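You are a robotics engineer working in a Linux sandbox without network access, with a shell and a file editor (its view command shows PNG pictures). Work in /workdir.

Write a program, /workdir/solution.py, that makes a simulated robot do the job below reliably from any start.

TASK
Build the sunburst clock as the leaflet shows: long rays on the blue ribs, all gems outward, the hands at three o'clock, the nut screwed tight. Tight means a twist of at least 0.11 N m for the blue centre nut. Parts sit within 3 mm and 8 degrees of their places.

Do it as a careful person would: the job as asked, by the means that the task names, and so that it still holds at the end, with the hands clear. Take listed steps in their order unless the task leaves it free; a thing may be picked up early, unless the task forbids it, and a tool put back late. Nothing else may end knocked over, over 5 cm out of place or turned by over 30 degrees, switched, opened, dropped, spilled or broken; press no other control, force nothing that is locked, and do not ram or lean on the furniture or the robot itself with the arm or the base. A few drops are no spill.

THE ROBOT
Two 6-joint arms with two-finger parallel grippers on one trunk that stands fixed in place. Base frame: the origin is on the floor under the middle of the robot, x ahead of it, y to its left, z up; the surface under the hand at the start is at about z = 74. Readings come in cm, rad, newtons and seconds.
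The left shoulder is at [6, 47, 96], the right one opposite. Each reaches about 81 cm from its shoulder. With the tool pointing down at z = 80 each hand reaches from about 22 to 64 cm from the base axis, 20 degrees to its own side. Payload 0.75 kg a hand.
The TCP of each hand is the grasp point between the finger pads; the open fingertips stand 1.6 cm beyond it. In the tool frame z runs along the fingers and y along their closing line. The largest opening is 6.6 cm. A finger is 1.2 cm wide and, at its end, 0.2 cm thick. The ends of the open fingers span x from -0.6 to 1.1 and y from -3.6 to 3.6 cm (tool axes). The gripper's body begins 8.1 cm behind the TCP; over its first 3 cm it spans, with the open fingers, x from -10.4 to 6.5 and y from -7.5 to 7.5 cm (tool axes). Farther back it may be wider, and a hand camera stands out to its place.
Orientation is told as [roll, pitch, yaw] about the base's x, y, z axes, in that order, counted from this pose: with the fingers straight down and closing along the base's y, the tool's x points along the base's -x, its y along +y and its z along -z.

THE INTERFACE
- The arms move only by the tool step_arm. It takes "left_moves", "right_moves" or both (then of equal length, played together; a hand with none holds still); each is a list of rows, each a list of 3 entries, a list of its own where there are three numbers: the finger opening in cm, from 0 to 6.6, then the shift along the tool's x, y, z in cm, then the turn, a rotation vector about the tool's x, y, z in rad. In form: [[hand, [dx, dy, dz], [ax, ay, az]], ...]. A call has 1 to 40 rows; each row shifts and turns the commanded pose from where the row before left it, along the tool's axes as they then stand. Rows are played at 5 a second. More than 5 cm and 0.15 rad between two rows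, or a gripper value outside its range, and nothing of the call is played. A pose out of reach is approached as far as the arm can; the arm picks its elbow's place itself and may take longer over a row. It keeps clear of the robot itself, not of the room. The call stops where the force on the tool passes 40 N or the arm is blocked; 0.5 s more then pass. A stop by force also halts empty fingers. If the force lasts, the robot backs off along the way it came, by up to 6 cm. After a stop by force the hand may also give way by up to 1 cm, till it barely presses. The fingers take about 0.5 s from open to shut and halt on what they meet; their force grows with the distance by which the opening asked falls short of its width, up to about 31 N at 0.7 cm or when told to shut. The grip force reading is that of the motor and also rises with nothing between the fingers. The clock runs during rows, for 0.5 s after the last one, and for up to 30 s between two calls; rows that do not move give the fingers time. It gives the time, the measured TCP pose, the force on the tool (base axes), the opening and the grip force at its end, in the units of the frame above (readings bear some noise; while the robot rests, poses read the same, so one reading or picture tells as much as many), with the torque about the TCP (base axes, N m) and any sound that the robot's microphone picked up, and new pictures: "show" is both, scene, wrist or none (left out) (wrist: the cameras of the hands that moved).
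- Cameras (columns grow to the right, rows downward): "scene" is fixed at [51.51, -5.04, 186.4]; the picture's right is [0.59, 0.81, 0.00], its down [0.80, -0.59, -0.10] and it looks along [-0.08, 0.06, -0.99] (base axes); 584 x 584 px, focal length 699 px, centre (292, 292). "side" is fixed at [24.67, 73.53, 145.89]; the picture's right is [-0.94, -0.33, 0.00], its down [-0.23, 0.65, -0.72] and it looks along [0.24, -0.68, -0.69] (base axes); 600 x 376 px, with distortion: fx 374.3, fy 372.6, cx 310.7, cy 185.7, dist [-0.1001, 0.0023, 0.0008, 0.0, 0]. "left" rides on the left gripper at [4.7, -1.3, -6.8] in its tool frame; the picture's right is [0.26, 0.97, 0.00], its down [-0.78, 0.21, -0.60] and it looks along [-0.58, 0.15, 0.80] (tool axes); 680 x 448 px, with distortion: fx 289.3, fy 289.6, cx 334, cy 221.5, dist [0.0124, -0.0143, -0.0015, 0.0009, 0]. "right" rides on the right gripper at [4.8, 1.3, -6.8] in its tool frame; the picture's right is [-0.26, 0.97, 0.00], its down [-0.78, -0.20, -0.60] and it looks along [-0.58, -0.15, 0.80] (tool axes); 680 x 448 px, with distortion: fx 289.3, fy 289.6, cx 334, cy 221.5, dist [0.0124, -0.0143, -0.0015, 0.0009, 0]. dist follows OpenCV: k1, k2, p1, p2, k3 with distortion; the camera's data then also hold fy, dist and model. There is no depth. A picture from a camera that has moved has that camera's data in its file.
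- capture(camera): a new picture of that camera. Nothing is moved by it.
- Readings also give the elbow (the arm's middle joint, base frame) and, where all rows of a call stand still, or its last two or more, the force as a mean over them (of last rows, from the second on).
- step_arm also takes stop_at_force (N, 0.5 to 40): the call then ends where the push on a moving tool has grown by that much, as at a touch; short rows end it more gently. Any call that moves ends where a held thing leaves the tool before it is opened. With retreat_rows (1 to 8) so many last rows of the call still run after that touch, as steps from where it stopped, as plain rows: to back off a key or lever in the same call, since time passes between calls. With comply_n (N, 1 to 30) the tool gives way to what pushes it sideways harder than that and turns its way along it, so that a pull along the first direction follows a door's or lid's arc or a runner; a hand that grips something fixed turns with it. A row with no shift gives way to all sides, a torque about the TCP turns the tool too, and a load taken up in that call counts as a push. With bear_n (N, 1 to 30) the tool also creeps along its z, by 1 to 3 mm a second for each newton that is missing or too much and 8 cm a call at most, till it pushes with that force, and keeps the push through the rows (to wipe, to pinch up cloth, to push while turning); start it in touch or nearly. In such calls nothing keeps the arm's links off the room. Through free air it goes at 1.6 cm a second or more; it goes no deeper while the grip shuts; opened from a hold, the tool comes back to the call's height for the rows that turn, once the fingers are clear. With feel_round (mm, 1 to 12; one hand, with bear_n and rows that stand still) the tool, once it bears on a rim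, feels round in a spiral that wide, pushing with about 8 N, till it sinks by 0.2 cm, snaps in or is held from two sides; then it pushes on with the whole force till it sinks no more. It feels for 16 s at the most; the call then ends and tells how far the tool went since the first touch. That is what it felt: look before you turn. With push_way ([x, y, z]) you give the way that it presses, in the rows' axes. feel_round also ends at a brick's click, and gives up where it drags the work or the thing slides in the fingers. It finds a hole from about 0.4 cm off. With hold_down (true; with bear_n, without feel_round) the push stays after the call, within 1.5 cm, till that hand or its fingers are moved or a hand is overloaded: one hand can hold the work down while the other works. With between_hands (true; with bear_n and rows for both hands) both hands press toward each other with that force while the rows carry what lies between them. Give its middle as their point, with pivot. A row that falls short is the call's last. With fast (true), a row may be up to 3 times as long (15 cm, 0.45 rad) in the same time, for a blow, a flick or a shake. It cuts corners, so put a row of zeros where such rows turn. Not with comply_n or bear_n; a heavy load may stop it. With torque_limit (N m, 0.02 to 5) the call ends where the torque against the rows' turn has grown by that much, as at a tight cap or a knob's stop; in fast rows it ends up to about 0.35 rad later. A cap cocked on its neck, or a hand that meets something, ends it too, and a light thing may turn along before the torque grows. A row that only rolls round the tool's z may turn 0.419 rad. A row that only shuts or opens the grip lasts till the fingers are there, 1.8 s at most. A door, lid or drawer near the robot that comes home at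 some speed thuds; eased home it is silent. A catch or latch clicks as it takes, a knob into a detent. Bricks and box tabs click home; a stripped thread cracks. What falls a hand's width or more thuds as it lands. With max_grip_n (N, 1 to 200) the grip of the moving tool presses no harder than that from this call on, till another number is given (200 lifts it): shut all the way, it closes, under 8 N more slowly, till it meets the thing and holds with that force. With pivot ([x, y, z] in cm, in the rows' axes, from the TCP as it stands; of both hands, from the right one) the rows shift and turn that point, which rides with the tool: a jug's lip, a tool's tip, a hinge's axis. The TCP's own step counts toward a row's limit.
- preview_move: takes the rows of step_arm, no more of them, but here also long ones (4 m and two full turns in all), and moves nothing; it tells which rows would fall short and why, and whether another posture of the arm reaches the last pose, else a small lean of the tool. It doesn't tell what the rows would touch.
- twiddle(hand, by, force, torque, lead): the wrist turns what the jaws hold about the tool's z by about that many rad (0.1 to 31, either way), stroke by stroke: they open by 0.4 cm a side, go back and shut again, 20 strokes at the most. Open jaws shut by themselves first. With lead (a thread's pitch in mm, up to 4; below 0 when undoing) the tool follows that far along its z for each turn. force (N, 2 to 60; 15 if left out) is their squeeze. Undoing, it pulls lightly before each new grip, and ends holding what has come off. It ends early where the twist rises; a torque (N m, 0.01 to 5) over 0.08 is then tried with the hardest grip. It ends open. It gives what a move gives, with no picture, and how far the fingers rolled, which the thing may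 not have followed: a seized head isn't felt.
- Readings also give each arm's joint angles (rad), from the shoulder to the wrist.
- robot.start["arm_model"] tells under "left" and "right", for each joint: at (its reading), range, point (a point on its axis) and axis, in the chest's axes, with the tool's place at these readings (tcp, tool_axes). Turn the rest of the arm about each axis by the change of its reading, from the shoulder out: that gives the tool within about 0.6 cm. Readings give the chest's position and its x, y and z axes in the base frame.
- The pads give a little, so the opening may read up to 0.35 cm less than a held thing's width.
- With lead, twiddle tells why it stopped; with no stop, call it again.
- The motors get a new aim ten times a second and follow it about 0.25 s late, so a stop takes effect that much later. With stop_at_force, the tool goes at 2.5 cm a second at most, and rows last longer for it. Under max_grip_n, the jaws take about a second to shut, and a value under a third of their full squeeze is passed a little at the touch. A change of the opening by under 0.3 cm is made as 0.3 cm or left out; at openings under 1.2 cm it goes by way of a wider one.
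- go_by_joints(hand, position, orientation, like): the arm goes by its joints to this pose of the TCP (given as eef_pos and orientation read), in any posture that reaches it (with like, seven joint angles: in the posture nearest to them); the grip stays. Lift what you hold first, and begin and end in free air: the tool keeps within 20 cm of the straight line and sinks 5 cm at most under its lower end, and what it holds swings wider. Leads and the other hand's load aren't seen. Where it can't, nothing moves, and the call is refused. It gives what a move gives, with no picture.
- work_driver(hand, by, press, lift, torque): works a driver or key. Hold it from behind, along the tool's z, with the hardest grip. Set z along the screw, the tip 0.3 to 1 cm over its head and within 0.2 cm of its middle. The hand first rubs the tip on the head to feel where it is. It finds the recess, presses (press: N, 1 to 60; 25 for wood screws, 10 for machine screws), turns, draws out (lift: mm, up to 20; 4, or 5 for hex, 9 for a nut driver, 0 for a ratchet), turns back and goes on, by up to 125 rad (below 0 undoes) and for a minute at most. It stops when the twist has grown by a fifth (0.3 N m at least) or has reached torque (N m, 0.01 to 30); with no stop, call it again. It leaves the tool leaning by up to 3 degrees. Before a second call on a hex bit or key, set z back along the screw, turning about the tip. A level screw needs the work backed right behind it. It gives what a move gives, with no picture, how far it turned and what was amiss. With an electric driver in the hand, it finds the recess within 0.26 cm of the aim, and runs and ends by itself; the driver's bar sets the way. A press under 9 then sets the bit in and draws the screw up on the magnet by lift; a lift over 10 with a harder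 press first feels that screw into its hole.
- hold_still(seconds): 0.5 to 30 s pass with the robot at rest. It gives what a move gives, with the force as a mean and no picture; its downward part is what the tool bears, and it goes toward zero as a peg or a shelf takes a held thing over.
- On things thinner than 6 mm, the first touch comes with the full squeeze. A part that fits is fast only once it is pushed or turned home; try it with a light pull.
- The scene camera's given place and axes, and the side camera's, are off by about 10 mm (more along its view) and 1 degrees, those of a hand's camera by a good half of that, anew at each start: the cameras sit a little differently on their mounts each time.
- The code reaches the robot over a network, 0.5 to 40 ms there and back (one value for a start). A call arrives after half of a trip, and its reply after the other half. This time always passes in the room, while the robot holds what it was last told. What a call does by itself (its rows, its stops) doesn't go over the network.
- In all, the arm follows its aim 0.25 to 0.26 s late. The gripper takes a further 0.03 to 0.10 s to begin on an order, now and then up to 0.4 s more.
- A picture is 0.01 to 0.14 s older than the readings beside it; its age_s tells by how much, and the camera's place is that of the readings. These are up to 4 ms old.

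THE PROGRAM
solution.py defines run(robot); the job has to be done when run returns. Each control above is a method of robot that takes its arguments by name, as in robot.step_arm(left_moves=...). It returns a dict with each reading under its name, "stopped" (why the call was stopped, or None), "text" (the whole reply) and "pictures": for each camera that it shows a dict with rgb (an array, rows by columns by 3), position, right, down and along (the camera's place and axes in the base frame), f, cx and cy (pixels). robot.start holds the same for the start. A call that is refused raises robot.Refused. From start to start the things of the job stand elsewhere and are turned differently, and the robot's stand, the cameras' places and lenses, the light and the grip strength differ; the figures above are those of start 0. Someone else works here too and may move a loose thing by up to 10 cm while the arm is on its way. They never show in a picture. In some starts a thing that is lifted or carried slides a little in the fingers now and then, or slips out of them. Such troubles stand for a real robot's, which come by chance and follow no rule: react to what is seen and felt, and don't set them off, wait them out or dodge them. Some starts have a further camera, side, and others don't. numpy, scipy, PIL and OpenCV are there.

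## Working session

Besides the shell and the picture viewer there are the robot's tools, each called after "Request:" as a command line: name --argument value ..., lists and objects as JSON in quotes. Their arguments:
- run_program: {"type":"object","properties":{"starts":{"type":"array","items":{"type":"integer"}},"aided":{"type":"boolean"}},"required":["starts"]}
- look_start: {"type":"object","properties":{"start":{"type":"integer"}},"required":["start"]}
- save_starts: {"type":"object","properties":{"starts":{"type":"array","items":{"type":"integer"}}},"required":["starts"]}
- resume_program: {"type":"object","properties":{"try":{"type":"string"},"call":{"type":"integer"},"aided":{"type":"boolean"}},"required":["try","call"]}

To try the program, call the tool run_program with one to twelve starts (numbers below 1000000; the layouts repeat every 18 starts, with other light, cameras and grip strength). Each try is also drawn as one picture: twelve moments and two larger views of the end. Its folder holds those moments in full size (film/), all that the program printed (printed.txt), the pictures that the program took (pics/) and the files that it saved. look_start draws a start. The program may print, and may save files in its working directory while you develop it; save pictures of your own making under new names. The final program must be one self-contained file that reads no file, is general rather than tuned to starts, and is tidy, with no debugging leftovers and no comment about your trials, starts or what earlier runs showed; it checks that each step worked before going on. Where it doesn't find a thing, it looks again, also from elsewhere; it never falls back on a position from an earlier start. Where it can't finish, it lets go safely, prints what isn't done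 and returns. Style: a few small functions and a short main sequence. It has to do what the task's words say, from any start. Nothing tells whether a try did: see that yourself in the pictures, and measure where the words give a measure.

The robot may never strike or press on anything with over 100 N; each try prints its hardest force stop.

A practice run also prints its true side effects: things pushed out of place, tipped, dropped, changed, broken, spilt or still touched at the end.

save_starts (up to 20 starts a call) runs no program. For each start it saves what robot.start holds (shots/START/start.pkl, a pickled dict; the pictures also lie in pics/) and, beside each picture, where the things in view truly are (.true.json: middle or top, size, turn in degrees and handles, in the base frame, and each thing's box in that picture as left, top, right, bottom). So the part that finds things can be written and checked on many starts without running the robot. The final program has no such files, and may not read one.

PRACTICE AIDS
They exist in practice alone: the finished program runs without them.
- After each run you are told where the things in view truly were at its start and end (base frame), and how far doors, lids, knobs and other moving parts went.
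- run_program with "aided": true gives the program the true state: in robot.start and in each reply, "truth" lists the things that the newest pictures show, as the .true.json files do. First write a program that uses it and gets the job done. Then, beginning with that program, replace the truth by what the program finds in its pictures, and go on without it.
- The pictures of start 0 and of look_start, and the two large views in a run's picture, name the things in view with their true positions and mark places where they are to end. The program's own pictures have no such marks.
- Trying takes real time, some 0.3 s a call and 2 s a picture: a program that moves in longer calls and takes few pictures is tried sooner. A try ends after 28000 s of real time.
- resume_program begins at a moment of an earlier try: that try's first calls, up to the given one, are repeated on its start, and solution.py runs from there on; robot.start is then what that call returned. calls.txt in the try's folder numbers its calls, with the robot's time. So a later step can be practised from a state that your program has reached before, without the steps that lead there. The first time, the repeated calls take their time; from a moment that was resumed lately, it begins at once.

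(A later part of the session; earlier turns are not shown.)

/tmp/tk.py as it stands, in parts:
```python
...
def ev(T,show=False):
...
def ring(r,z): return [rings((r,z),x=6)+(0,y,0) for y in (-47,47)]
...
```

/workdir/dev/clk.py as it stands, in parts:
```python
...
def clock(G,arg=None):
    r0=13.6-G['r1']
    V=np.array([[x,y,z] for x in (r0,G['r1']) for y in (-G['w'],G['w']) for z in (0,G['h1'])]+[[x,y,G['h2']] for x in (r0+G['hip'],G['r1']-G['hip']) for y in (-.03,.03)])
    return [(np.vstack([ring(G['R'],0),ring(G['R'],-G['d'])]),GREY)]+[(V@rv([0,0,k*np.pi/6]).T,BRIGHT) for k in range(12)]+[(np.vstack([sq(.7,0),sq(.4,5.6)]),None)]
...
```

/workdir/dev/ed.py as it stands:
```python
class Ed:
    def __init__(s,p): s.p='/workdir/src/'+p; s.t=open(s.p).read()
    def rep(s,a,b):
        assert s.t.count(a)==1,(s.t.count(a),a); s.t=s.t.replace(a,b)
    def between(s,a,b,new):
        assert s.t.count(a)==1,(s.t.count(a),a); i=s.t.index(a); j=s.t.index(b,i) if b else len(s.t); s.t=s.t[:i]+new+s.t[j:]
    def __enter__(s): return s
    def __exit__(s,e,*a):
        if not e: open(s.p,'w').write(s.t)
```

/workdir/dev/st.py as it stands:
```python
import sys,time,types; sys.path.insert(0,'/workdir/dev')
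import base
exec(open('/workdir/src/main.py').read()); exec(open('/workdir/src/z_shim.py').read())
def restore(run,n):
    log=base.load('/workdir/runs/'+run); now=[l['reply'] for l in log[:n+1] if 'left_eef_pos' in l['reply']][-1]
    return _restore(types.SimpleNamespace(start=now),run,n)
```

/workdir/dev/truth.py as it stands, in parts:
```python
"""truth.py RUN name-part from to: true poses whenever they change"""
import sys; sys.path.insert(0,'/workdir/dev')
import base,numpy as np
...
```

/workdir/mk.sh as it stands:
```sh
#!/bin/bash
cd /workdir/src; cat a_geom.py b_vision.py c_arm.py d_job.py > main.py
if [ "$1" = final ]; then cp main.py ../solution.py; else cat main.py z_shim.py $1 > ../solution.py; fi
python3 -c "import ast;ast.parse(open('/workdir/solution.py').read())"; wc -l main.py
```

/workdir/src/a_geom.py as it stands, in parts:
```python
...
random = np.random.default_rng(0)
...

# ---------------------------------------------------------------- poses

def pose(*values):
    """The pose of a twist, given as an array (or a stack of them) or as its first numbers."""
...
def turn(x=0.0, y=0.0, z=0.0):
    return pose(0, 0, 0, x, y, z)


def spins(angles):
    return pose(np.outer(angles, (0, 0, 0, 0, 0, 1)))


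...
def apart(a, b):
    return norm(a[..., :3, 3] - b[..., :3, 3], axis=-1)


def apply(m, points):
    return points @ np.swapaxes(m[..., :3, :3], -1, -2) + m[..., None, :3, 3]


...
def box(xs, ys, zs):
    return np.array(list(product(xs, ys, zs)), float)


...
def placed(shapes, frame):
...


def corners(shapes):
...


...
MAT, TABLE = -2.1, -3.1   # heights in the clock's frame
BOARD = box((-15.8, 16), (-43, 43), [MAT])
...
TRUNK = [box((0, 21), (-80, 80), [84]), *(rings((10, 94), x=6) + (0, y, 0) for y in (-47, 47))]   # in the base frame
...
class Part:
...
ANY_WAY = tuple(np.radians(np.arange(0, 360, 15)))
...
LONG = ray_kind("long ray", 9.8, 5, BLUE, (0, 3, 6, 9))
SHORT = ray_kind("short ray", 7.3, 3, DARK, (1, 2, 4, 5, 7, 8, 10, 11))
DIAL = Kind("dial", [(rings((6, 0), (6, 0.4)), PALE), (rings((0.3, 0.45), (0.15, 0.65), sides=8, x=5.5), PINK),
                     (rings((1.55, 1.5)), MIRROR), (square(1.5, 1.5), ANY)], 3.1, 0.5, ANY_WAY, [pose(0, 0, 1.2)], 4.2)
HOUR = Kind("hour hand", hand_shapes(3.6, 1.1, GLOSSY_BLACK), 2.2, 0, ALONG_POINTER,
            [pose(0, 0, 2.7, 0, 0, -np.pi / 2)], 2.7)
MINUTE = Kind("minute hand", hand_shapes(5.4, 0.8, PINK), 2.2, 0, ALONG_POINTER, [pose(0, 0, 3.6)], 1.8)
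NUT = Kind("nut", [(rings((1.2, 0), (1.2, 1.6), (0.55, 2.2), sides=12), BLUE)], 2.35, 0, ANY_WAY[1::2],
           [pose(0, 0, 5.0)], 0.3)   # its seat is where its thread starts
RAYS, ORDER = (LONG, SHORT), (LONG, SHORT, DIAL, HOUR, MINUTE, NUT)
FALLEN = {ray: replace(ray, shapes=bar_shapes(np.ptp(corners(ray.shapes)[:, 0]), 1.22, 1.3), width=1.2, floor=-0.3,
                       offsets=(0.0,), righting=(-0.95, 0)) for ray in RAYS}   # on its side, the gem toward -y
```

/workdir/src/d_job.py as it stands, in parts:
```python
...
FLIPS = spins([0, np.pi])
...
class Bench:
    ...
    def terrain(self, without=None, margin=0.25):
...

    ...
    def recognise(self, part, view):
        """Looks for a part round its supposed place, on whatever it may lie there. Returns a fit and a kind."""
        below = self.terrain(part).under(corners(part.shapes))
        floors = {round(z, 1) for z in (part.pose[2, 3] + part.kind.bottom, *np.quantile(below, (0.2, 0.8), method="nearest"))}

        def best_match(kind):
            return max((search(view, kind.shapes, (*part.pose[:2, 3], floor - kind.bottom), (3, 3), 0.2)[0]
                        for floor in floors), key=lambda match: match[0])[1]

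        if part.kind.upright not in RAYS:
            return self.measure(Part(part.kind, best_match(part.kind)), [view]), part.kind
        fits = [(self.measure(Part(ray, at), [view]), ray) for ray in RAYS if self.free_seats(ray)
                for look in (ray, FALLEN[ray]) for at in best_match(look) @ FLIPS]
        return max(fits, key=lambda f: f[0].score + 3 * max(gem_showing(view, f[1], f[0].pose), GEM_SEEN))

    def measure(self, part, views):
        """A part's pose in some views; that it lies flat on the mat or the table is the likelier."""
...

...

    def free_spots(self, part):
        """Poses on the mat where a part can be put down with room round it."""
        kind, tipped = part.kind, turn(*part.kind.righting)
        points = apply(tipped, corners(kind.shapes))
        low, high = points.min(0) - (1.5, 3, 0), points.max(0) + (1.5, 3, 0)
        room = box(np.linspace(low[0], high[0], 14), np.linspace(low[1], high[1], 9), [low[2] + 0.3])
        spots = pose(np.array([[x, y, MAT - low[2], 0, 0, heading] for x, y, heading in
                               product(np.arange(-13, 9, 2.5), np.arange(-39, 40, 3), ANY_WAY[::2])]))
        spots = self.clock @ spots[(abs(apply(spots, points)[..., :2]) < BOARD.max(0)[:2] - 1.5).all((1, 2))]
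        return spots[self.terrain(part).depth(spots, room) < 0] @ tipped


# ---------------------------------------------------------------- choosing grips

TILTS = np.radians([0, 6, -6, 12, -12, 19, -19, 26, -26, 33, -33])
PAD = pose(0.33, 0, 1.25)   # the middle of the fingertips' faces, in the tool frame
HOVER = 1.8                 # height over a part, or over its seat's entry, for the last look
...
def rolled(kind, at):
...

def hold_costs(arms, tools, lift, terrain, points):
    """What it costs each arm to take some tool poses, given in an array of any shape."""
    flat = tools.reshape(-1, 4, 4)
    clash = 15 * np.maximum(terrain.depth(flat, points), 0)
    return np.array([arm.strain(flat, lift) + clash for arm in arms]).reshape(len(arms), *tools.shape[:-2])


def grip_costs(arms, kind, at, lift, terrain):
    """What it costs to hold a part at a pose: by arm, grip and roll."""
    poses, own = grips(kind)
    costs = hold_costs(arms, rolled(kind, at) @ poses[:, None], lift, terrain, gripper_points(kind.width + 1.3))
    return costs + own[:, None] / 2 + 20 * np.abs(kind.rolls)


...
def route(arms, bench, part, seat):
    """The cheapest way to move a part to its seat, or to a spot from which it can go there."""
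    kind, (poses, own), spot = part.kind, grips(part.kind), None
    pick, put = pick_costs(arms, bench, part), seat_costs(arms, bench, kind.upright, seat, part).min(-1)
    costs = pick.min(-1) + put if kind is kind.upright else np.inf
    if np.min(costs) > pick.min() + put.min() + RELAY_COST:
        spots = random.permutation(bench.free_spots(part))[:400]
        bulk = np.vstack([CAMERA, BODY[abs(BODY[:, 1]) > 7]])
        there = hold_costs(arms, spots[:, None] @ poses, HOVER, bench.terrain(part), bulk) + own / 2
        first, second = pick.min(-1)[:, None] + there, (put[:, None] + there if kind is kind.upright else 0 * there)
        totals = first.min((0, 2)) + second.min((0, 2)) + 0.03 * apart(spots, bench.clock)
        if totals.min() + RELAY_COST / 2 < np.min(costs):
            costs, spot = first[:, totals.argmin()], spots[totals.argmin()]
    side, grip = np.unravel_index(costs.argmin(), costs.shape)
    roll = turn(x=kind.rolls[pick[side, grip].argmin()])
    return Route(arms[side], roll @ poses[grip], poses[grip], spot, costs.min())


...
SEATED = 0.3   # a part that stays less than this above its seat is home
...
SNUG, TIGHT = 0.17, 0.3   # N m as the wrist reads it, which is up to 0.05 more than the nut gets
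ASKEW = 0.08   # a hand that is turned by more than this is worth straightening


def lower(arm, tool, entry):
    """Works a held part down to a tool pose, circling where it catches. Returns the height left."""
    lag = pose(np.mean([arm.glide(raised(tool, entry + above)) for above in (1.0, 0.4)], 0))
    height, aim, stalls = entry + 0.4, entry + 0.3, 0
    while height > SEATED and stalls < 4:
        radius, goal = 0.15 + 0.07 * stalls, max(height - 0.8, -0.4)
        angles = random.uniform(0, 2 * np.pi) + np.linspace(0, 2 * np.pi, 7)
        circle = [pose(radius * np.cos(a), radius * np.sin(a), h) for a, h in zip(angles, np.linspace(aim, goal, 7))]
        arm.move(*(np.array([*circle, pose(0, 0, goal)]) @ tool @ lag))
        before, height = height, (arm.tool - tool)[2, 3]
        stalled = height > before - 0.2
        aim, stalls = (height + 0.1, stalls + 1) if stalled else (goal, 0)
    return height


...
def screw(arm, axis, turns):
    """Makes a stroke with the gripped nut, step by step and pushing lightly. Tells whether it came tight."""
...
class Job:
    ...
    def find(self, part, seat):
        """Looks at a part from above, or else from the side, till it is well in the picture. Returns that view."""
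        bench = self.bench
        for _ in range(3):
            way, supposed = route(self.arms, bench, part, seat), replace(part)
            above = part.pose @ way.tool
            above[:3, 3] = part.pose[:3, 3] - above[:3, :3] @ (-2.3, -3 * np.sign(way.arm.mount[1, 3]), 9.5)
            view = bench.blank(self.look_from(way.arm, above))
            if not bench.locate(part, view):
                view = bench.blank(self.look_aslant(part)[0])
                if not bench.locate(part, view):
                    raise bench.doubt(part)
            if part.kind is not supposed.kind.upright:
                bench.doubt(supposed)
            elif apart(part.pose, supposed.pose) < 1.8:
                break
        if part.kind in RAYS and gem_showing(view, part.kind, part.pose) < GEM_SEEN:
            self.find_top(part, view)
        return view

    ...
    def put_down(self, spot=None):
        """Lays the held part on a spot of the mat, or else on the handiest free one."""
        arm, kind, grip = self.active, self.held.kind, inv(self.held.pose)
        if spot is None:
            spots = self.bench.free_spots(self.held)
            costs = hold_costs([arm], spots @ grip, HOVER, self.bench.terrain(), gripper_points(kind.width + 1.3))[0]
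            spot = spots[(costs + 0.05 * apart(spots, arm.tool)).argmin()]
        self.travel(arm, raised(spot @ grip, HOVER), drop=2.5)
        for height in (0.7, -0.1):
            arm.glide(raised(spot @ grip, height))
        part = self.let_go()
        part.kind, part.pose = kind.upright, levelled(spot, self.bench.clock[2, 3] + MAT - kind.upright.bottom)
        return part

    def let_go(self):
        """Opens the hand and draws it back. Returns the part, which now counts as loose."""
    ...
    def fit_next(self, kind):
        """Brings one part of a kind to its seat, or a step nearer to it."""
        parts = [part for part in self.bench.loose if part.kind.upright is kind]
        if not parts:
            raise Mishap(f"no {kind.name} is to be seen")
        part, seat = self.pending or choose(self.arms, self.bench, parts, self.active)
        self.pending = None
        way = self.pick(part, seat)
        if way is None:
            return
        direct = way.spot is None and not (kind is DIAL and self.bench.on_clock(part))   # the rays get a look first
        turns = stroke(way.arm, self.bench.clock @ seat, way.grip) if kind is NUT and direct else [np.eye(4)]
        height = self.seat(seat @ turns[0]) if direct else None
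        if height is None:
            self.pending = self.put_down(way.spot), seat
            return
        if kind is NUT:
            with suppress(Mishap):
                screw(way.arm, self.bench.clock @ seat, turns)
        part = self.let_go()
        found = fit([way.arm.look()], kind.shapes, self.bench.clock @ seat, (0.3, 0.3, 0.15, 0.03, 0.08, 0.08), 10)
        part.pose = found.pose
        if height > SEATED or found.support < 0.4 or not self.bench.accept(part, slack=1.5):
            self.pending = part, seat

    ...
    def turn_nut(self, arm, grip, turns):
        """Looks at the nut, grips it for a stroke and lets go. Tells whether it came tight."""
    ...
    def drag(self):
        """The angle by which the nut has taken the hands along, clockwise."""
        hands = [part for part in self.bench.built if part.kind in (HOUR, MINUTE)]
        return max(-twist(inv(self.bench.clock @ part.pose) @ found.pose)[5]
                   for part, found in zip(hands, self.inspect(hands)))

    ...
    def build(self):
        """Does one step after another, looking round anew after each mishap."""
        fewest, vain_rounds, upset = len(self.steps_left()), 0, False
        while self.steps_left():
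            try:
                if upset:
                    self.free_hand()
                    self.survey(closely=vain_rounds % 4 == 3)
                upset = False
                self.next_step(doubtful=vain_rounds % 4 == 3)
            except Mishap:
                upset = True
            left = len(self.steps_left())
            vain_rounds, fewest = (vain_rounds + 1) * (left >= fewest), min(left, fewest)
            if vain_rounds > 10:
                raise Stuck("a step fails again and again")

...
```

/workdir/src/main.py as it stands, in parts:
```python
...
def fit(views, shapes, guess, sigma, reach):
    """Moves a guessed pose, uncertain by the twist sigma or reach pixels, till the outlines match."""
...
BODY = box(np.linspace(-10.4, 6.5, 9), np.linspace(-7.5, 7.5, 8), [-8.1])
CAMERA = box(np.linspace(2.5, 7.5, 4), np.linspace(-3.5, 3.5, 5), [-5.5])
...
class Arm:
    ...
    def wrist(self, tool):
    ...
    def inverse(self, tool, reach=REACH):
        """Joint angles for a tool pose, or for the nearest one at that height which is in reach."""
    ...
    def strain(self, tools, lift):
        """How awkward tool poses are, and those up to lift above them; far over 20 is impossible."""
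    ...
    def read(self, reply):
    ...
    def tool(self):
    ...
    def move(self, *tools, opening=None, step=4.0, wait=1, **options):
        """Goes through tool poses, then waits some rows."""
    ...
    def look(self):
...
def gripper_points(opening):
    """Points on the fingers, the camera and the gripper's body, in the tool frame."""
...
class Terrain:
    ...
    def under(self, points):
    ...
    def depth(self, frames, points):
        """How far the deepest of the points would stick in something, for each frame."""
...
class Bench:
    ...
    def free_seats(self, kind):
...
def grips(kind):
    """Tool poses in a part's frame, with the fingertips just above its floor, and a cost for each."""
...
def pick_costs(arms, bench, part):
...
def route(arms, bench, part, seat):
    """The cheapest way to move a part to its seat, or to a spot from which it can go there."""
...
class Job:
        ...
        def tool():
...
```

```bash
cd /workdir; cp -r src src_028; cat > /tmp/e1.py <<'EOF'
import sys; sys.path.insert(0,'/workdir/dev')
from ed import Ed
with Ed('a_geom.py') as e:
    e.rep('''RAYS, ORDER = (LONG, SHORT), (LONG, SHORT, DIAL, HOUR, MINUTE, NUT)
''','''RAYS, HANDS, ORDER = (LONG, SHORT), (HOUR, MINUTE), (LONG, SHORT, DIAL, HOUR, MINUTE, NUT)
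''')
    e.t += '''FALLEN[NUT] = replace(NUT, shapes=placed(NUT.shapes, turn(y=np.pi / 2) @ pose(0, 0, -1)), floor=-1.16,
                      headings=(0, np.pi), righting=(0, -1.2))   # on its side, the cap toward x
'''
    e.t = e.t.replace("toward -y\n\n\nFALLEN[NUT]","toward -y\nFALLEN[NUT]").replace("toward -y\n\nFALLEN[NUT]","toward -y\nFALLEN[NUT]") + "\n\n"
with Ed('d_job.py') as e:
    e.between('    def free_spots(self, part):','# ------------------------------------------------','''    def free_spots(self, part):
        """Some poses on the mat where a part can be put down, most of them between the arms, and their costs."""
        kind, tipped = part.kind, turn(*part.kind.righting)
        points = apply(tipped, corners(kind.shapes))
        low, high = points.min(0) - (0.3, 1.4, 0), points.max(0) + (0.3, 1.4, 0)
        room = box(np.linspace(low[0], high[0], 14), np.linspace(low[1], high[1], 9), [low[2] + 0.3])
        spots = pose(np.array([[x, y, MAT - low[2], 0, 0, heading] for x, y, heading in
                               product(np.arange(-13, 9, 1.5), np.arange(-39, 40, 2), ANY_WAY[::2])]))
        spots = self.clock @ spots[(abs(apply(spots, points)[..., :2]) < BOARD.max(0)[:2] - 1.5).all((1, 2))]
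        spots = spots[self.terrain(part).depth(spots, room) < 0]
        spots = spots[np.argsort(random.random(len(spots)) * (abs(spots[:, 1, 3]) + 5))[:300]]
        cramped = self.terrain(part, margin=1.5).depth(spots, room) > 0
        return spots @ tipped, 3 * cramped + 0.03 * apart(spots, self.clock)


''')
    e.rep('''        spots = random.permutation(bench.free_spots(part))[:400]
        bulk = np.vstack([CAMERA, BODY[abs(BODY[:, 1]) > 7]])
        there = hold_costs(arms, spots[:, None] @ poses, HOVER, bench.terrain(part), bulk) + own / 2
''','''        (spots, extra), terrain = bench.free_spots(part), bench.terrain(part)
        there = np.stack([hold_costs(arms, kind, at @ poses, HOVER, terrain) for at in spots], 1) + own / 2
''')
    e.rep("+ second.min((0, 2)) + 0.03 * apart(spots, bench.clock)","+ second.min((0, 2)) + extra")
    e.rep('''def hold_costs(arms, tools, lift, terrain, points):
    """What it costs each arm to take some tool poses, given in an array of any shape."""
    flat = tools.reshape(-1, 4, 4)
    clash = 15 * np.maximum(terrain.depth(flat, points), 0)
''','''def hold_costs(arms, kind, tools, lift, terrain):
    """What it costs each arm to hold a kind of part at some tool poses, given in an array of any shape."""
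    flat = tools.reshape(-1, 4, 4)
    clash = 15 * np.maximum(terrain.depth(flat, gripper_points(kind.width + 1.3)), 0)
''')
    e.rep('''    costs = hold_costs(arms, rolled(kind, at) @ poses[:, None], lift, terrain, gripper_points(kind.width + 1.3))
    return costs + own[:, None] / 2 + 20 * np.abs(kind.rolls)
''','''    tools = rolled(kind, at) @ poses[:, None]
    lopsided = 15 * abs(tools[..., 2, 1])
    return hold_costs(arms, kind, tools, lift, terrain) + own[:, None] / 2 + lopsided + 5 * np.abs(kind.rolls)
''')
    e.rep('''            spots = self.bench.free_spots(self.held)
            costs = hold_costs([arm], spots @ grip, HOVER, self.bench.terrain(), gripper_points(kind.width + 1.3))[0]
''','''            spots, costs = self.bench.free_spots(self.held)
            costs += hold_costs([arm], kind, spots @ grip, HOVER, self.bench.terrain())[0]
''')
    e.rep('''Returns the height left."""
    lag =''','''Returns the way left."""
    lag =''')
    e.rep('''        before, height = height, (arm.tool - tool)[2, 3]
''','''        off = (arm.tool - tool)[:3, 3]
        before, height = height, max(off[2], norm(off[:2]))
''')
    e.rep('''        if part.kind.upright not in RAYS:
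            return self.measure(Part(part.kind, best_match(part.kind)), [view]), part.kind
''','''        if part.kind.upright is NUT:
            starts = [Part(NUT, best_match(NUT)), *(Part(FALLEN[NUT], at) for at in best_match(FALLEN[NUT]) @ FLIPS)]
            return max(((self.measure(p, [view]), p.kind) for p in starts), key=lambda f: f[0].score + 10 * (f[1] is NUT))
        if part.kind.upright not in RAYS:
            return self.measure(Part(part.kind, best_match(part.kind)), [view]), part.kind
''')
    e.rep("if part.kind is not supposed.kind.upright:","if part.kind.upright is not supposed.kind.upright:")
    e.rep("if vain_rounds > 10:","if vain_rounds > 16:")
    e.rep("if part.kind in (HOUR, MINUTE)]","if part.kind in HANDS]")
EOF
python3 /tmp/e1.py; tail -8 src/a_geom.py; ./mk.sh; grep -h -B3 -A12 "left the tool\|leaves the tool\|has left" runs/02[0-8]*/trace.txt | grep -v "fit \|glide" | head -60; for r in runs/0*; do [ -f $r/trace.txt ] && grep -H "!!" $r/trace.txt | grep -v "force" | cut -c1-220 | head -5; done | tail -60
```

```text
           [pose(0, 0, 5.0)], 0.3)   # its seat is where its thread starts
RAYS, HANDS, ORDER = (LONG, SHORT), (HOUR, MINUTE), (LONG, SHORT, DIAL, HOUR, MINUTE, NUT)
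FALLEN = {ray: replace(ray, shapes=bar_shapes(np.ptp(corners(ray.shapes)[:, 0]), 1.22, 1.3), width=1.2, floor=-0.3,
                       offsets=(0.0,), righting=(-0.95, 0)) for ray in RAYS}   # on its side, the gem toward -y
FALLEN[NUT] = replace(NUT, shapes=placed(NUT.shapes, turn(y=np.pi / 2) @ pose(0, 0, -1)), floor=-1.16,
                      headings=(0, np.pi), righting=(0, -1.2))   # on its side, the cap toward x


1210 main.py
[167 403s]    grip 0 1.22 [47.7   4.72 77.19]
[168 405s] !! step_arm stopped in row 7 (right hand): the held thing left the tool; the commanded pose is now the measured one ['stopped in row 7 (right hand): the held thing left the tool; the commanded pose is now the measured one']
[168 405s]    rebase [ 1.59 12.22  4.64 -8.04  0.64 16.86]
[168 405s] MISHAP stopped in row 7 (right hand): the held thing left the tool; the commanded pose is now the measured one
[169 407s]    grip 1.0 1.0 [51.98 -1.   85.41]
[172 416s] parts 3 built nut(53.8,18.5,15) dial(60.8,-37.0,5) minute hand(51.8,-48.5,0) hour hand(64.3,-50.7,175) short ray(37.3,27.3,155) long ray(45.8,5.0,5) short ray(42.8,-48.5,10) short ray(36.3,-37.5,15) short ray(48.8,-43.0,-170) short ray(44.6,18.3,0) short ray(37.8,10.8,75) short ray(39.3,-29.7,-170) short ray(39.6,1.8,180)
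[172 416s] NEXT long ray
[172 416s] route long ray [45.82  5.04 75.65] right grip [-1.59  0.    1.4 ] tilt 19 to [9.1 0. ] None
runs/016_start8/trace.txt:[26 877s] !! step_arm stopped in row 10 (left hand): the torque grew by the amount asked; the commanded pose is now the measured one ['stopped in row 10 (left hand): the torque grew by the amoun
runs/017_start8/trace.txt:[41 962s] !! step_arm stopped in row 24 (left hand): the torque grew by the amount asked; the commanded pose is now the measured one ['stopped in row 24 (left hand): the torque grew by the amoun
runs/018_start0/trace.txt:[195 516s] !! step_arm stopped in row 25 (right hand): the held thing left the tool; the commanded pose is now the measured one ['stopped in row 25 (right hand): the held thing left the tool; th
runs/018_start0/trace.txt:[211 548s] !! step_arm stopped in row 25 (right hand): the held thing left the tool; the commanded pose is now the measured one ['stopped in row 25 (right hand): the held thing left the tool; th
runs/018_start0/trace.txt:[233 596s] !! step_arm stopped in row 25 (right hand): the held thing left the tool; the commanded pose is now the measured one ['stopped in row 25 (right hand): the held thing left the tool; th
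runs/018_start0/trace.txt:[249 625s] !! step_arm stopped in row 21 (right hand): the held thing left the tool; the commanded pose is now the measured one ['stopped in row 21 (right hand): the held thing left the tool; th
runs/018_start0/trace.txt:[265 656s] !! step_arm stopped in row 25 (right hand): the held thing left the tool; the commanded pose is now the measured one ['stopped in row 25 (right hand): the held thing left the tool; th
runs/018_start12/trace.txt:[69 160s] !! step_arm None ['stops so far: 1, the hardest at 40 N']
runs/018_start12/trace.txt:[71 162s] !! step_arm None ['stops so far: 1, the hardest at 40 N']
runs/018_start12/trace.txt:[73 167s] !! step_arm None ['stops so far: 2, the hardest at 40 N']
runs/018_start12/trace.txt:[75 168s] !! step_arm None ['stops so far: 2, the hardest at 40 N']
runs/018_start12/trace.txt:[76 170s] !! step_arm None ['stops so far: 2, the hardest at 40 N']
runs/018_start14/trace.txt:[233 566s] !! step_arm stopped in row 2 (right hand): the torque grew by the amount asked; the commanded pose is now the measured one ['stopped in row 2 (right hand): the torque grew by the amo
runs/018_start14/trace.txt:[249 592s] !! step_arm stopped in row 21 (right hand): the held thing left the tool; the commanded pose is now the measured one ['stopped in row 21 (right hand): the held thing left the tool; t
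runs/018_start14/trace.txt:[265 619s] !! step_arm stopped in row 14 (right hand): the held thing left the tool; the commanded pose is now the measured one ['stopped in row 14 (right hand): the held thing left the tool; t
runs/018_start15/trace.txt:[61 146s] !! step_arm None ["right hand out of reach, approached as far as the arm can: row 28 (row 28: the arm would meet the robot's body; short by 1.2 cm and 0.0 rad)"]
runs/018_start15/trace.txt:[66 162s] !! step_arm None ["right hand out of reach, approached as far as the arm can: row 29 (row 29: the arm would meet the robot's body; short by 1.4 cm and 0.0 rad)"]
runs/018_start3/trace.txt:[322 708s] !! step_arm stopped in row 14 (right hand): the held thing left the tool; the commanded pose is now the measured one ['stopped in row 14 (right hand): the held thing left the tool; th
runs/018_start3/trace.txt:[377 823s] !! step_arm None ['stops so far: 1, the hardest at 57 N']
runs/018_start3/trace.txt:[380 832s] !! step_arm None ['stops so far: 2, the hardest at 57 N']
runs/018_start3/trace.txt:[383 842s] !! step_arm None ['stops so far: 3, the hardest at 57 N']
runs/018_start3/trace.txt:[384 844s] !! step_arm None ['stops so far: 3, the hardest at 57 N']
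runs/018_start8/trace.txt:[158 364s] !! step_arm stopped in row 7 (left hand): the torque grew by the amount asked; the commanded pose is now the measured one ['stopped in row 7 (left hand): the torque grew by the amount
runs/018_start8/trace.txt:[174 389s] !! step_arm stopped in row 14 (left hand): the torque grew by the amount asked; the commanded pose is now the measured one ['stopped in row 14 (left hand): the torque grew by the amou
runs/018_start8/trace.txt:[197 436s] !! step_arm stopped in row 4 (left hand): the torque grew by the amount asked; the commanded pose is now the measured one ['stopped in row 4 (left hand): the torque grew by the amount
runs/018_start8/trace.txt:[227 509s] !! step_arm stopped in row 4 (left hand): the torque grew by the amount asked; the commanded pose is now the measured one ['stopped in row 4 (left hand): the torque grew by the amount
runs/018_start8/trace.txt:[243 530s] !! step_arm stopped in row 4 (left hand): the torque grew by the amount asked; the commanded pose is now the measured one ['stopped in row 4 (left hand): the torque grew by the amount
runs/019_start21/trace.txt:[210 499s] !! step_arm None ["right hand out of reach, approached as far as the arm can: row 5 (row 5: the arm would meet the robot's body; short by 2.1 cm and 0.0 rad)"]
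runs/019_start21/trace.txt:[295 696s] !! step_arm None ["right hand out of reach, approached as far as the arm can: row 4 (row 4: the arm would meet the robot's body; short by 1.7 cm and 0.0 rad)"]
runs/019_start21/trace.txt:[302 718s] !! step_arm None ["right hand out of reach, approached as far as the arm can: row 4 (row 4: the arm would meet the robot's body; short by 2.2 cm and 0.0 rad)"]
runs/019_start21/trace.txt:[309 741s] !! step_arm None ["right hand out of reach, approached as far as the arm can: row 4 (row 4: the arm would meet the robot's body; short by 2.2 cm and 0.0 rad)"]
runs/019_start21/trace.txt:[355 867s] !! step_arm None ["right hand out of reach, approached as far as the arm can: row 4 (row 4: the arm would meet the robot's body; short by 2.0 cm and 0.0 rad)"]
runs/019_start25/trace.txt:[144 362s] !! step_arm None ["right hand out of reach, approached as far as the arm can: row 2 (row 2: the arm would meet the robot's body; short by 0.8 cm and 0.0 rad)"]
runs/019_start25/trace.txt:[145 364s] !! step_arm None ["right hand out of reach, approached as far as the arm can: row 7 (row 7: the arm would meet the robot's body; short by 0.3 cm and 0.0 rad)"]
runs/019_start25/trace.txt:[147 367s] !! step_arm None ["right hand out of reach, approached as far as the arm can: row 1 (row 1: the arm would meet the robot's body; short by 0.4 cm and 0.0 rad)"]
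runs/019_start25/trace.txt:[149 370s] !! step_arm None ["right hand out of reach, approached as far as the arm can: row 1 (row 1: the arm would meet the robot's body; short by 0.9 cm and 0.017 rad)"]
runs/019_start25/trace.txt:[150 372s] !! step_arm None ["right hand out of reach, approached as far as the arm can: row 7 (row 7: the arm would meet the robot's body; short by 0.3 cm and 0.0 rad)"]
runs/020_start0/trace.txt:[4 12s] !! preview_move None ["right hand would fall short: row 32, 33, 34, 35 (row 32: the arm would meet the robot's body; short by 1.2 cm and 0.0 rad; no clear posture reaches the last pose f
runs/020_start0/trace.txt:[5 12s] !! preview_move None ["right hand would fall short: row 33, 34, 35 (row 33: the arm would meet the robot's body; short by 1.0 cm and 0.0 rad; no clear posture reaches the last pose from 
runs/020_start0/trace.txt:[6 12s] !! preview_move None ['every row is in reach']
runs/020_start0/trace.txt:[7 12s] !! preview_move None ["right hand would fall short: row 26, 27, 28, 29, 30, 31, 32, 33, 34, 35 (row 26: the arm would meet the robot's body; short by 0.5 cm and 0.0 rad; no clear posture
runs/020_start0/trace.txt:[8 12s] !! preview_move None ["right hand would fall short: row 28, 29, 30, 31, 32, 33, 34, 35 (row 28: the arm would meet the robot's body; short by 0.7 cm and 0.0 rad; no clear posture reaches
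runs/023_start43/trace.txt:[366 850s] !! step_arm None ['left hand out of reach, approached as far as the arm can: row 17 (row 17: joint 4 at its end (1 is at the shoulder); short by 0.3 cm and 0.035 rad)']
runs/023_start49/trace.txt:[284 647s] !! step_arm None ['stops so far: 1, the hardest at 50 N']
runs/023_start49/trace.txt:[285 649s] !! step_arm None ['stops so far: 1, the hardest at 50 N']
runs/023_start49/trace.txt:[286 654s] !! step_arm None ['stops so far: 1, the hardest at 50 N']
runs/023_start49/trace.txt:[288 661s] !! step_arm None ['stops so far: 1, the hardest at 50 N']
runs/023_start49/trace.txt:[290 664s] !! step_arm None ['stops so far: 1, the hardest at 50 N']
runs/026_start49/trace.txt:[50 118s] !! step_arm None ['stops so far: 1, the hardest at 59 N']
runs/026_start49/trace.txt:[51 120s] !! step_arm None ['stops so far: 1, the hardest at 59 N']
runs/026_start49/trace.txt:[52 125s] !! step_arm None ['stops so far: 1, the hardest at 59 N']
runs/026_start67/trace.txt:[41 102s] !! step_arm None ['stops so far: 1, the hardest at 40 N']
runs/026_start67/trace.txt:[42 103s] !! step_arm None ['stops so far: 1, the hardest at 40 N']
runs/026_start67/trace.txt:[43 109s] !! step_arm None ['stops so far: 1, the hardest at 40 N']
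runs/028_start40/trace.txt:[168 405s] !! step_arm stopped in row 7 (right hand): the held thing left the tool; the commanded pose is now the measured one ['stopped in row 7 (right hand): the held thing left the tool; the
runs/028_start69/trace.txt:[390 843s] !! step_arm None ['stops so far: 1, the hardest at 40 N']
runs/028_start69/trace.txt:[391 844s] !! step_arm None ['stops so far: 1, the hardest at 40 N']
runs/028_start69/trace.txt:[392 851s] !! step_arm None ['stops so far: 1, the hardest at 40 N']
runs/028_start69/trace.txt:[394 858s] !! step_arm None ['stops so far: 1, the hardest at 40 N']
runs/028_start69/trace.txt:[396 861s] !! step_arm None ['stops so far: 1, the hardest at 40 N']
```

```bash
cd /workdir; cat > /tmp/e2.py <<'EOF'
import sys; sys.path.insert(0,'/workdir/dev')
from ed import Ed
with Ed('d_job.py') as e:
    e.rep('''ASKEW = 0.08   # a hand that is turned by more than this is worth straightening
''','''CREEP = 0.085  # the nut takes the hands along by more than this angle, so they are set back by it first
ASKEW = 0.095  # a hand that is still turned by more than this is worth straightening
''')
    e.rep('''        if kind is NUT:
            with suppress(Mishap):
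                screw(way.arm, self.bench.clock @ seat, turns)
        part = self.let_go()
        found = fit([way.arm.look()], kind.shapes, self.bench.clock @ seat, (0.3, 0.3, 0.15, 0.03, 0.08, 0.08), 10)
''','''        home = self.bench.clock @ seat
        with suppress(Mishap):
            if kind is NUT:
                screw(way.arm, home, turns)
            elif kind in HANDS and height <= SEATED:
                way.arm.move(home @ turn(z=CREEP) @ inv(home) @ way.arm.aimed)
        part = self.let_go()
        found = fit([way.arm.look()], kind.shapes, home, (0.3, 0.3, 0.15, 0.03, 0.08, 0.12), 10)
''')
    e.rep('''            for _ in range(3):
                if drag > ASKEW:
                    self.turn_nut(arm, grip, turns[1::-1])
                    drag = self.drag()
            self.tight = drag < 1.5 * ASKEW
''','''            for eased in turns[0] @ spins((0, 0.14, 0.28)):
                if drag > ASKEW:
                    self.turn_nut(arm, grip, np.array([turns[1], eased]))
                    drag = self.drag()
            self.tight = drag < 1.4 * ASKEW
''')
EOF
python3 /tmp/e2.py; ./mk.sh; grep -n "NEXT\|route\|SLID\|FEEL\|located\|MISHAP" runs/027_start67/trace.txt | cut -c1-230; grep -n "route short ray \[2[0-9]" runs/028_start67/trace.txt | cut -c1-200
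```

```text
1214 main.py
36:[32 68s] NEXT short ray
37:[32 68s] route short ray [ 26.35 -39.91  74.52] right grip [-1.17  0.    1.22] tilt 0 to [-3.93 -6.8 ] None
66:[35 86s]    located short ray [ 26.26 -40.56  74.53  -0.11   0.06 -90.55] tilt 0
68:[35 86s] route short ray [ 26.26 -40.56  74.53] right grip [-1.83  0.    1.22] tilt 0 to [-3.93 -6.8 ] None
71:[37 96s]    located short ray [ 26.26 -40.54  74.55  -0.29  -0.21 -90.5 ] tilt 0
74:[42 101s] FEEL False [-0.32 -0.09  0.81] 14.7
77:[46 107s] SLID -1
78:[46 107s] NEXT short ray
79:[46 107s] route short ray [ 24.56 -40.53  74.55] right grip [-2.22  0.    1.19] tilt 19 to [-3.93 -6.8 ] None
108:[48 111s]    located short ray [ 24.8  -40.39  74.56   0.01  -0.19 -89.62] tilt 0
110:[48 111s] route short ray [ 24.8  -40.39  74.56] right grip [-2.08  0.    1.22] tilt 12 to [-3.93 -6.8 ] None
111:[48 111s] MISHAP the short ray cannot be taken from where it seemed to be
```

```bash
cd /workdir; cat > /tmp/k6.py <<'EOF'
import sys; sys.path.insert(0,'/workdir/dev')
from st import *
job=restore('027_start67',46); b=job.bench; arm=job.arms[1]
p=min(b.loose,key=lambda p:p.pose[0,3]); print(p.pose[:3,3], 'offs',np.degrees(arm.offsets))
for x in (26.3,25.5,24.8,24,23):
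    p.pose[0,3]=x
    poses,own=grips(p.kind); c=pick_costs(job.arms,b,p)[1]
    i,r=np.unravel_index(c.argmin(),c.shape); tool=rolled(p.kind,p.pose)[r]@poses[i]
    ter=b.terrain(p); pts=gripper_points(2.6); sp=apply(tool,pts); d=ter.under(sp)-sp[:,2]
    q=arm.inverse(tool)-arm.offsets
    print(x,'cost %.1f'%c.min(),'roll',p.kind.rolls[r],'tilt %.0f'%np.degrees(np.arccos(-tool[2,2])),'strain %.1f'%arm.strain(tool,HOVER),'q',q,'trunk %.1f'%norm((arm.wrist(tool)+arm.shoulder)[:2]),'deep',d.max().round(2),pts[d.argmax()],sp[d.argmax()])
    seat=p.kind.seats[5]; w=route(job.arms,b,p,min(b.free_seats(p.kind),key=lambda s:apart(b.clock@s,p.pose))); print('   route',w.cost, w.spot is not None)
EOF
time python3 /tmp/k6.py; sed -n 1,40p runs/028_start67/trace.txt | grep parts | cut -c1-700; grep -n "route short" runs/028_start67/trace.txt | cut -c1-130 | awk '!s[$6 $7]++' | head -30
```

```text
[ 24.56 -40.53  74.55] offs [ 0.61  0.26 -0.13 -2.18  1.4   2.93]
26.3 cost 11.8 roll 0 tilt 0 strain 0.0 q [ 0.38  0.41  2.4   0.02  0.31 -1.21] trunk 46.7 deep 0.78 [-0.16 -1.47  1.6 ] [ 27.78 -38.55  74.15]
   route 11.763272756136129 False
25.5 cost 16.0 roll -0.1 tilt 6 strain 0.1 q [ 0.36  0.43  2.36  0.11  0.43 -1.31] trunk 47.5 deep 0.93 [-0.16 -1.47  1.6 ] [ 26.94 -38.55  74.01]
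   route 16.03008547778359 False
24.8 cost 58.3 roll -0.1 tilt 6 strain 0.1 q [0.34 0.41 2.39 0.11 0.41 1.82] trunk 47.6 deep 3.75 [ 1.99 -3.95 -4.13] [ 21.44 -37.3   80.25]
   route 58.340963561735826 False
24 cost 79.6 roll -0.1 tilt 6 strain 0.1 q [0.36 0.4  2.42 0.12 0.39 1.82] trunk 47.2 deep 5.17 [ 1.71 -3.35 -2.77] [ 21.09 -37.59  78.83]
   route 79.60547121501193 False
23 cost 131.5 roll -0.1 tilt 6 strain 0.1 q [ 0.4   0.39  2.44  0.13  0.38 -1.29] trunk 46.1 deep 8.62 [-0.52  1.91  0.57] [ 21.18 -38.16  75.38]
   route 131.4818551771885 False
[32 68s] parts 0 built nut(42.1,20.6,15) dial(50.4,-29.9,-170) minute hand(41.6,-43.7,5) hour hand(46.9,-48.9,30) long ray(55.6,34.8,40) long ray(53.6,18.3,0) long ray(57.6,10.1,105) long ray(53.6,23.1,0) short ray(26.6,-39.9,-90) short ray(34.4,-35.4,-145) short ray(34.1,-26.7,0) short ray(27.9,-28.9,-85) short ray(33.6,31.1,65) short ray(39.9,8.8,60) short ray(34.4,18.3,0) short ray(34.4,23.3,0)
342:[139 337s] route short ray [34.36 18.32 75.51] left grip [-1.7  0.   1.3] tilt 6 to [-3.92  6.8 ] None
357:[141 341s] route short ray [34.2  18.34 75.53] left grip [-1.7  0.   1.3] tilt 6 to [-3.92  6.8 ] None
376:[155 366s] route short ray [33.61 31.07 75.51] left grip [-1.04  0.    1.23] tilt 6 to [-6.8   3.92] None
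391:[157 371s] route short ray [33.64 31.17 75.53] left grip [-1.04  0.    1.23] tilt 6 to [-6.8   3.92] None
410:[172 401s] route short ray [34.36 23.32 75.51] left grip [0.08 0.   1.22] tilt 12 to [3.93 6.8 ] None
425:[174 408s] route short ray [34.2  23.34 75.5 ] left grip [0.08 0.   1.22] tilt 12 to [3.93 6.8 ] None
444:[188 432s] route short ray [ 34.36 -35.43  75.51] right grip [-1.83  0.    1.22] tilt 0 to [ 6.8  -3.93] None
459:[191 444s] route short ray [ 34.28 -35.72  75.52] right grip [-1.83  0.    1.22] tilt 0 to [ 6.8  -3.93] None
477:[204 465s] route short ray [ 34.11 -26.68  75.51] right grip [-1.17  0.    1.22] tilt 0 to [ 3.93 -6.8 ] None
492:[206 471s] route short ray [ 34.13 -26.73  75.5 ] right grip [-1.17  0.    1.22] tilt 0 to [ 3.93 -6.8 ] None
511:[220 494s] route short ray [ 27.86 -28.93  75.51] right grip [-1.83  0.    1.22] tilt 0 to [-3.93 -6.8 ] None
526:[222 501s] route short ray [ 27.93 -28.99  75.52] right grip [-1.83  0.    1.22] tilt 0 to [-3.93 -6.8 ] None
544:[235 521s] route short ray [39.86  8.82 75.51] right grip [-1.59  0.    1.4 ] tilt 19 to [6.8  3.92] None
559:[237 524s] route short ray [39.72  8.68 75.49] right grip [-1.59  0.    1.4 ] tilt 19 to [6.8  3.92] None
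589:[260 569s] route short ray [ 26.61 -39.93  74.51] right grip [-1.17  0.    1.22] tilt 0 to [-6.8  -3.92] None
604:[262 574s] route short ray [ 26.52 -40.08  75.39] right grip [-1.17  0.    1.22] tilt 0 to [-6.8  -3.92] None
real	0m1.129s
user	0m0.895s
sys	0m0.143s
```

```bash
cd /workdir; cat > /tmp/tk2.py <<'EOF'
exec(open('/tmp/tk.py').read().split("if __name__")[0])
for name,T in dict(now=TRUNK,**{f'x{x} z{z}':[box((0,x),(-80,80),[z])]+ring(10,94) for x in (18,19,19.5,20,21) for z in (84,85,86,87)}).items():
    o=ev(T); m=o[:,5]>0; sel=(o[:,1]<-33)&(o[:,2]<80)
    print(name,'missed',(o[m,0]<-.3).sum(),'of',m.sum(),'worst %.1f'%o[m,0].min(),'slack',np.quantile(o[m,0],(.25,.5,.75)).round(1),'near shoulder',np.quantile(o[m&sel,0],(0,.25,.5,.75)).round(1))
for far,lim,why in S:
    if far[1,3]<-33 and far[2,3]<80: print(far[1:3,3], 'z',far[:3,2],'x',far[:3,0],'lim %.1f'%lim,why)
EOF
python3 /tmp/tk2.py
```

```text
now missed 5 of 287 worst -2.0 slack [2.3 4.7 7.5] near shoulder [0.4 2.5 4.6 6.4]
x18 z84 missed 48 of 287 worst -2.9 slack [0.7 3.1 6.7] near shoulder [-2.6  0.4  2.2  3.6]
x18 z85 missed 36 of 287 worst -2.6 slack [1.  3.8 6.8] near shoulder [-2.6  0.7  2.4  4.3]
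x18 z86 missed 25 of 287 worst -2.6 slack [1.8 4.2 6.9] near shoulder [-2.6  1.5  2.7  4.7]
x18 z87 missed 18 of 287 worst -2.6 slack [2.1 4.3 7.2] near shoulder [-2.6  1.8  3.5  5. ]
x19 z84 missed 25 of 287 worst -2.0 slack [1.2 3.8 6.7] near shoulder [-1.6  1.2  2.8  4.6]
x19 z85 missed 13 of 287 worst -1.6 slack [1.6 4.2 6.9] near shoulder [-1.6  1.6  3.2  5.3]
x19 z86 missed 8 of 287 worst -1.6 slack [2.2 4.5 7.2] near shoulder [-1.6  2.5  3.7  5.7]
x19 z87 missed 4 of 287 worst -1.6 slack [2.6 5.1 7.7] near shoulder [-1.6  2.5  4.5  6. ]
x19.5 z84 missed 14 of 287 worst -2.0 slack [1.6 4.1 6.8] near shoulder [-1.1  1.6  3.3  5. ]
x19.5 z85 missed 9 of 287 worst -1.5 slack [1.8 4.4 7.1] near shoulder [-1.1  2.1  3.7  5.8]
x19.5 z86 missed 7 of 287 worst -1.4 slack [2.5 5.  7.3] near shoulder [-1.1  2.8  4.2  6.2]
x19.5 z87 missed 3 of 287 worst -1.1 slack [3.1 5.4 8.1] near shoulder [-1.1  3.   5.   6.5]
x20 z84 missed 12 of 287 worst -2.0 slack [1.8 4.4 6.9] near shoulder [-0.6  1.9  3.8  5.4]
x20 z85 missed 7 of 287 worst -1.5 slack [2.1 4.4 7.2] near shoulder [-0.6  2.5  4.2  6.3]
x20 z86 missed 6 of 287 worst -1.4 slack [2.8 5.4 7.7] near shoulder [-0.6  3.3  4.7  6.7]
x20 z87 missed 2 of 287 worst -0.6 slack [3.5 5.9 8.4] near shoulder [-0.6  3.5  5.5  6.8]
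x21 z84 missed 5 of 287 worst -2.0 slack [2.3 4.7 7.5] near shoulder [0.4 2.5 4.6 6.4]
x21 z85 missed 4 of 287 worst -1.5 slack [2.7 5.2 8.1] near shoulder [0.4 3.4 5.2 7.2]
x21 z86 missed 3 of 287 worst -1.4 slack [3.5 6.2 8.4] near shoulder [0.4 4.3 5.7 7.6]
x21 z87 missed 0 of 287 worst 0.2 slack [4.3 6.6 8.8] near shoulder [0.4 4.5 6.5 7.7]
[-46.78  78.78] z [-0.28 -0.31 -0.91] x [-0.81  0.58  0.05] lim 21.0 the arm would meet the robot's body
[-35.62  79.46] z [-0.03  0.05 -1.  ] x [0.51 0.86 0.03] lim 23.5 the arm would meet the robot's body
[-59.62  78.78] z [ 0.28 -0.54 -0.79] x [-0.71  0.44 -0.55] lim 24.9 the arm would meet the robot's body
[-41.55  79.43] z [-0.26 -0.22 -0.94] x [ 0.25  0.93 -0.28] lim 22.2 the arm would meet the robot's body
[-51.7   78.28] z [ 0.29 -0.3  -0.91] x [-0.94  0.09 -0.33] lim 25.8 the arm would meet the robot's body
[-57.01  77.69] z [ 0.46 -0.43 -0.78] x [ 0.67  0.74 -0.02] lim 27.9 the arm would meet the robot's body
[-52.41  76.91] z [-0.07  0.03 -1.  ] x [-0.72 -0.7   0.03] lim 23.4 the arm would meet the robot's body
[-55.75  77.58] z [ 0.68 -0.38 -0.62] x [-0.14 -0.9   0.41] lim 32.4 the arm would meet the robot's body
[-55.76  76.15] z [ 0.68  0.38 -0.62] x [-0.53 -0.33 -0.78] lim 35.7 joint 6 at its end (1 is at the shoulder)
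[-55.55  76.5 ] z [ 0.04  0.04 -1.  ] x [0.96 0.29 0.05] lim 22.4 the arm would meet the robot's body
[-42.63  79.04] z [ 0.23  0.12 -0.97] x [ 0.35 -0.94 -0.03] lim 26.5 the arm would meet the robot's body
[-40.26  77.68] z [-0.22  0.14 -0.97] x [-0.97 -0.11  0.21] lim 20.0 the arm would meet the robot's body
[-43.74  76.76] z [ 0.33 -0.29 -0.9 ] x [-0.74 -0.67 -0.06] lim 26.4 the arm would meet the robot's body
[-42.24  79.08] z [-0.11  0.26 -0.96] x [-0.97  0.19  0.16] lim 21.1 the arm would meet the robot's body
[-33.93  79.89] z [ 0.09 -0.18 -0.98] x [-0.96 -0.26 -0.04] lim 22.0 the arm would meet the robot's body
[-57.49  76.65] z [ 0.35 -0.72 -0.6 ] x [-0.8  -0.56  0.21] lim 26.5 the arm would meet the robot's body
[-59.87  77.53] z [ 0.32  0.11 -0.94] x [ 0.86 -0.46  0.23] lim 30.2 the arm would meet the robot's body
[-36.66  76.59] z [ 0.01 -0.29 -0.96] x [-0.03 -0.96  0.29] lim 25.1 the arm would meet the robot's body
[-51.51  79.58] z [ 0.24  0.19 -0.95] x [-0.11 -0.97 -0.22] lim 26.1 the arm would meet the robot's body
[-45.31  76.68] z [ 0.29  0.43 -0.85] x [-0.95  0.06 -0.29] lim 26.0 the arm would meet the robot's body
[-48.59  76.39] z [ 0.5  -0.27 -0.82] x [ 0.26  0.95 -0.15] lim 29.0 the arm would meet the robot's body
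[-38.31  79.48] z [-0.03 -0.01 -1.  ] x [ 0.68 -0.74 -0.02] lim 23.2 the arm would meet the robot's body
[-35.99  79.22] z [ 0.56 -0.4  -0.73] x [-0.19 -0.92  0.35] lim 29.5 the arm would meet the robot's body
[-38.37  79.75] z [-0.08  0.16 -0.98] x [ 0.31 -0.94 -0.17] lim 23.2 the arm would meet the robot's body
[-34.21  78.13] z [ 0.04 -0.42 -0.91] x [ 0.97 -0.18  0.13] lim 20.8 the arm would meet the robot's body
[-37.82  75.99] z [-0.21 -0.17 -0.96] x [-0.07 -0.98  0.19] lim 22.8 the arm would meet the robot's body
[-48.23  79.1 ] z [ 0.74 -0.22 -0.64] x [0.68 0.3  0.67] lim 34.1 the arm would meet the robot's body
[-43.59  79.07] z [-0.03 -0.02 -1.  ] x [-0.99 -0.12  0.03] lim 22.6 the arm would meet the robot's body
[-33.54  77.35] z [ 0.49 -0.35 -0.8 ] x [ 0.49 -0.65  0.58] lim 30.4 the arm would meet the robot's body
[-43.52  78.34] z [ 0.19 -0.03 -0.98] x [ 0.86 -0.47  0.18] lim 27.2 the arm would meet the robot's body
[-40.33  79.53] z [ 0.04 -0.04 -1.  ] x [ 0.66 -0.75  0.06] lim 23.7 the arm would meet the robot's body
[-45.46  76.93] z [ 0.39  0.2  -0.9 ] x [-0.63  0.77 -0.1 ] lim 27.4 the arm would meet the robot's body
[-33.79  78.94] z [ 0.04  0.6  -0.8 ] x [0.09 0.8  0.6 ] lim 24.1 the arm would meet the robot's body
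[-37.6   78.54] z [ 0.1  -0.12 -0.99] x [ 0.58 -0.8   0.15] lim 24.5 the arm would meet the robot's body
[-39.5  78.1] z [ 0.1  -0.74 -0.66] x [ 0.58 -0.5   0.64] lim 27.0 the arm would meet the robot's body
[-54.02  77.23] z [-0.    0.44 -0.9 ] x [0.3  0.86 0.42] lim 24.2 the arm would meet the robot's body
[-58.85  77.53] z [ 0.    0.33 -0.94] x [ 0.19 -0.93 -0.32] lim 23.9 the arm would meet the robot's body
[-38.16  75.5 ] z [ 0.56  0.17 -0.81] x [-0.01 -0.98 -0.21] lim 37.1 joint 4 at its end (1 is at the shoulder)
[-39.62  76.62] z [ 0.14 -0.63 -0.77] x [ 0.94  0.34 -0.1 ] lim 23.8 the arm would meet the robot's body
[-36.73  80.  ] z [-0.38  0.11 -0.92] x [ 0.65 -0.67 -0.35] lim 21.3 the arm would meet the robot's body
[-58.8   76.75] z [-0.25  0.23 -0.94] x [0.55 0.83 0.06] lim 22.6 the arm would meet the robot's body
[-50.16  76.1 ] z [ 0.7  -0.23 -0.68] x [ 0.35 -0.71  0.61] lim 32.1 the arm would meet the robot's body
[-46.6   79.69] z [ 0.29 -0.75 -0.6 ] x [-0.74 -0.57  0.35] lim 26.1 the arm would meet the robot's body
[-42.06  78.48] z [ 0.17 -0.01 -0.99] x [-0.71  0.69 -0.13] lim 24.6 the arm would meet the robot's body
[-50.27  78.12] z [ 0.    0.07 -1.  ] x [-0.6  -0.8  -0.06] lim 24.1 the arm would meet the robot's body
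[-36.52  76.23] z [ 0.43 -0.12 -0.89] x [-0.87 -0.31 -0.38] lim 27.1 the arm would meet the robot's body
[-48.89  79.82] z [-0.06 -0.45 -0.89] x [-0.96  0.27 -0.07] lim 22.0 the arm would meet the robot's body
[-46.1   76.79] z [ 0.58  0.38 -0.72] x [ 0.31 -0.92 -0.24] lim 29.5 the arm would meet the robot's body
[-52.22  76.23] z [ 0.    0.78 -0.63] x [0.88 0.29 0.37] lim 22.8 the arm would meet the robot's body
[-33.21  78.21] z [-0.06 -0.53 -0.85] x [ 0.58 -0.71  0.4 ] lim 24.6 the arm would meet the robot's body
[-59.74  77.13] z [ 0.45 -0.22 -0.86] x [-0.89 -0.24 -0.4 ] lim 33.1 joint 4 at its end (1 is at the shoulder)
```

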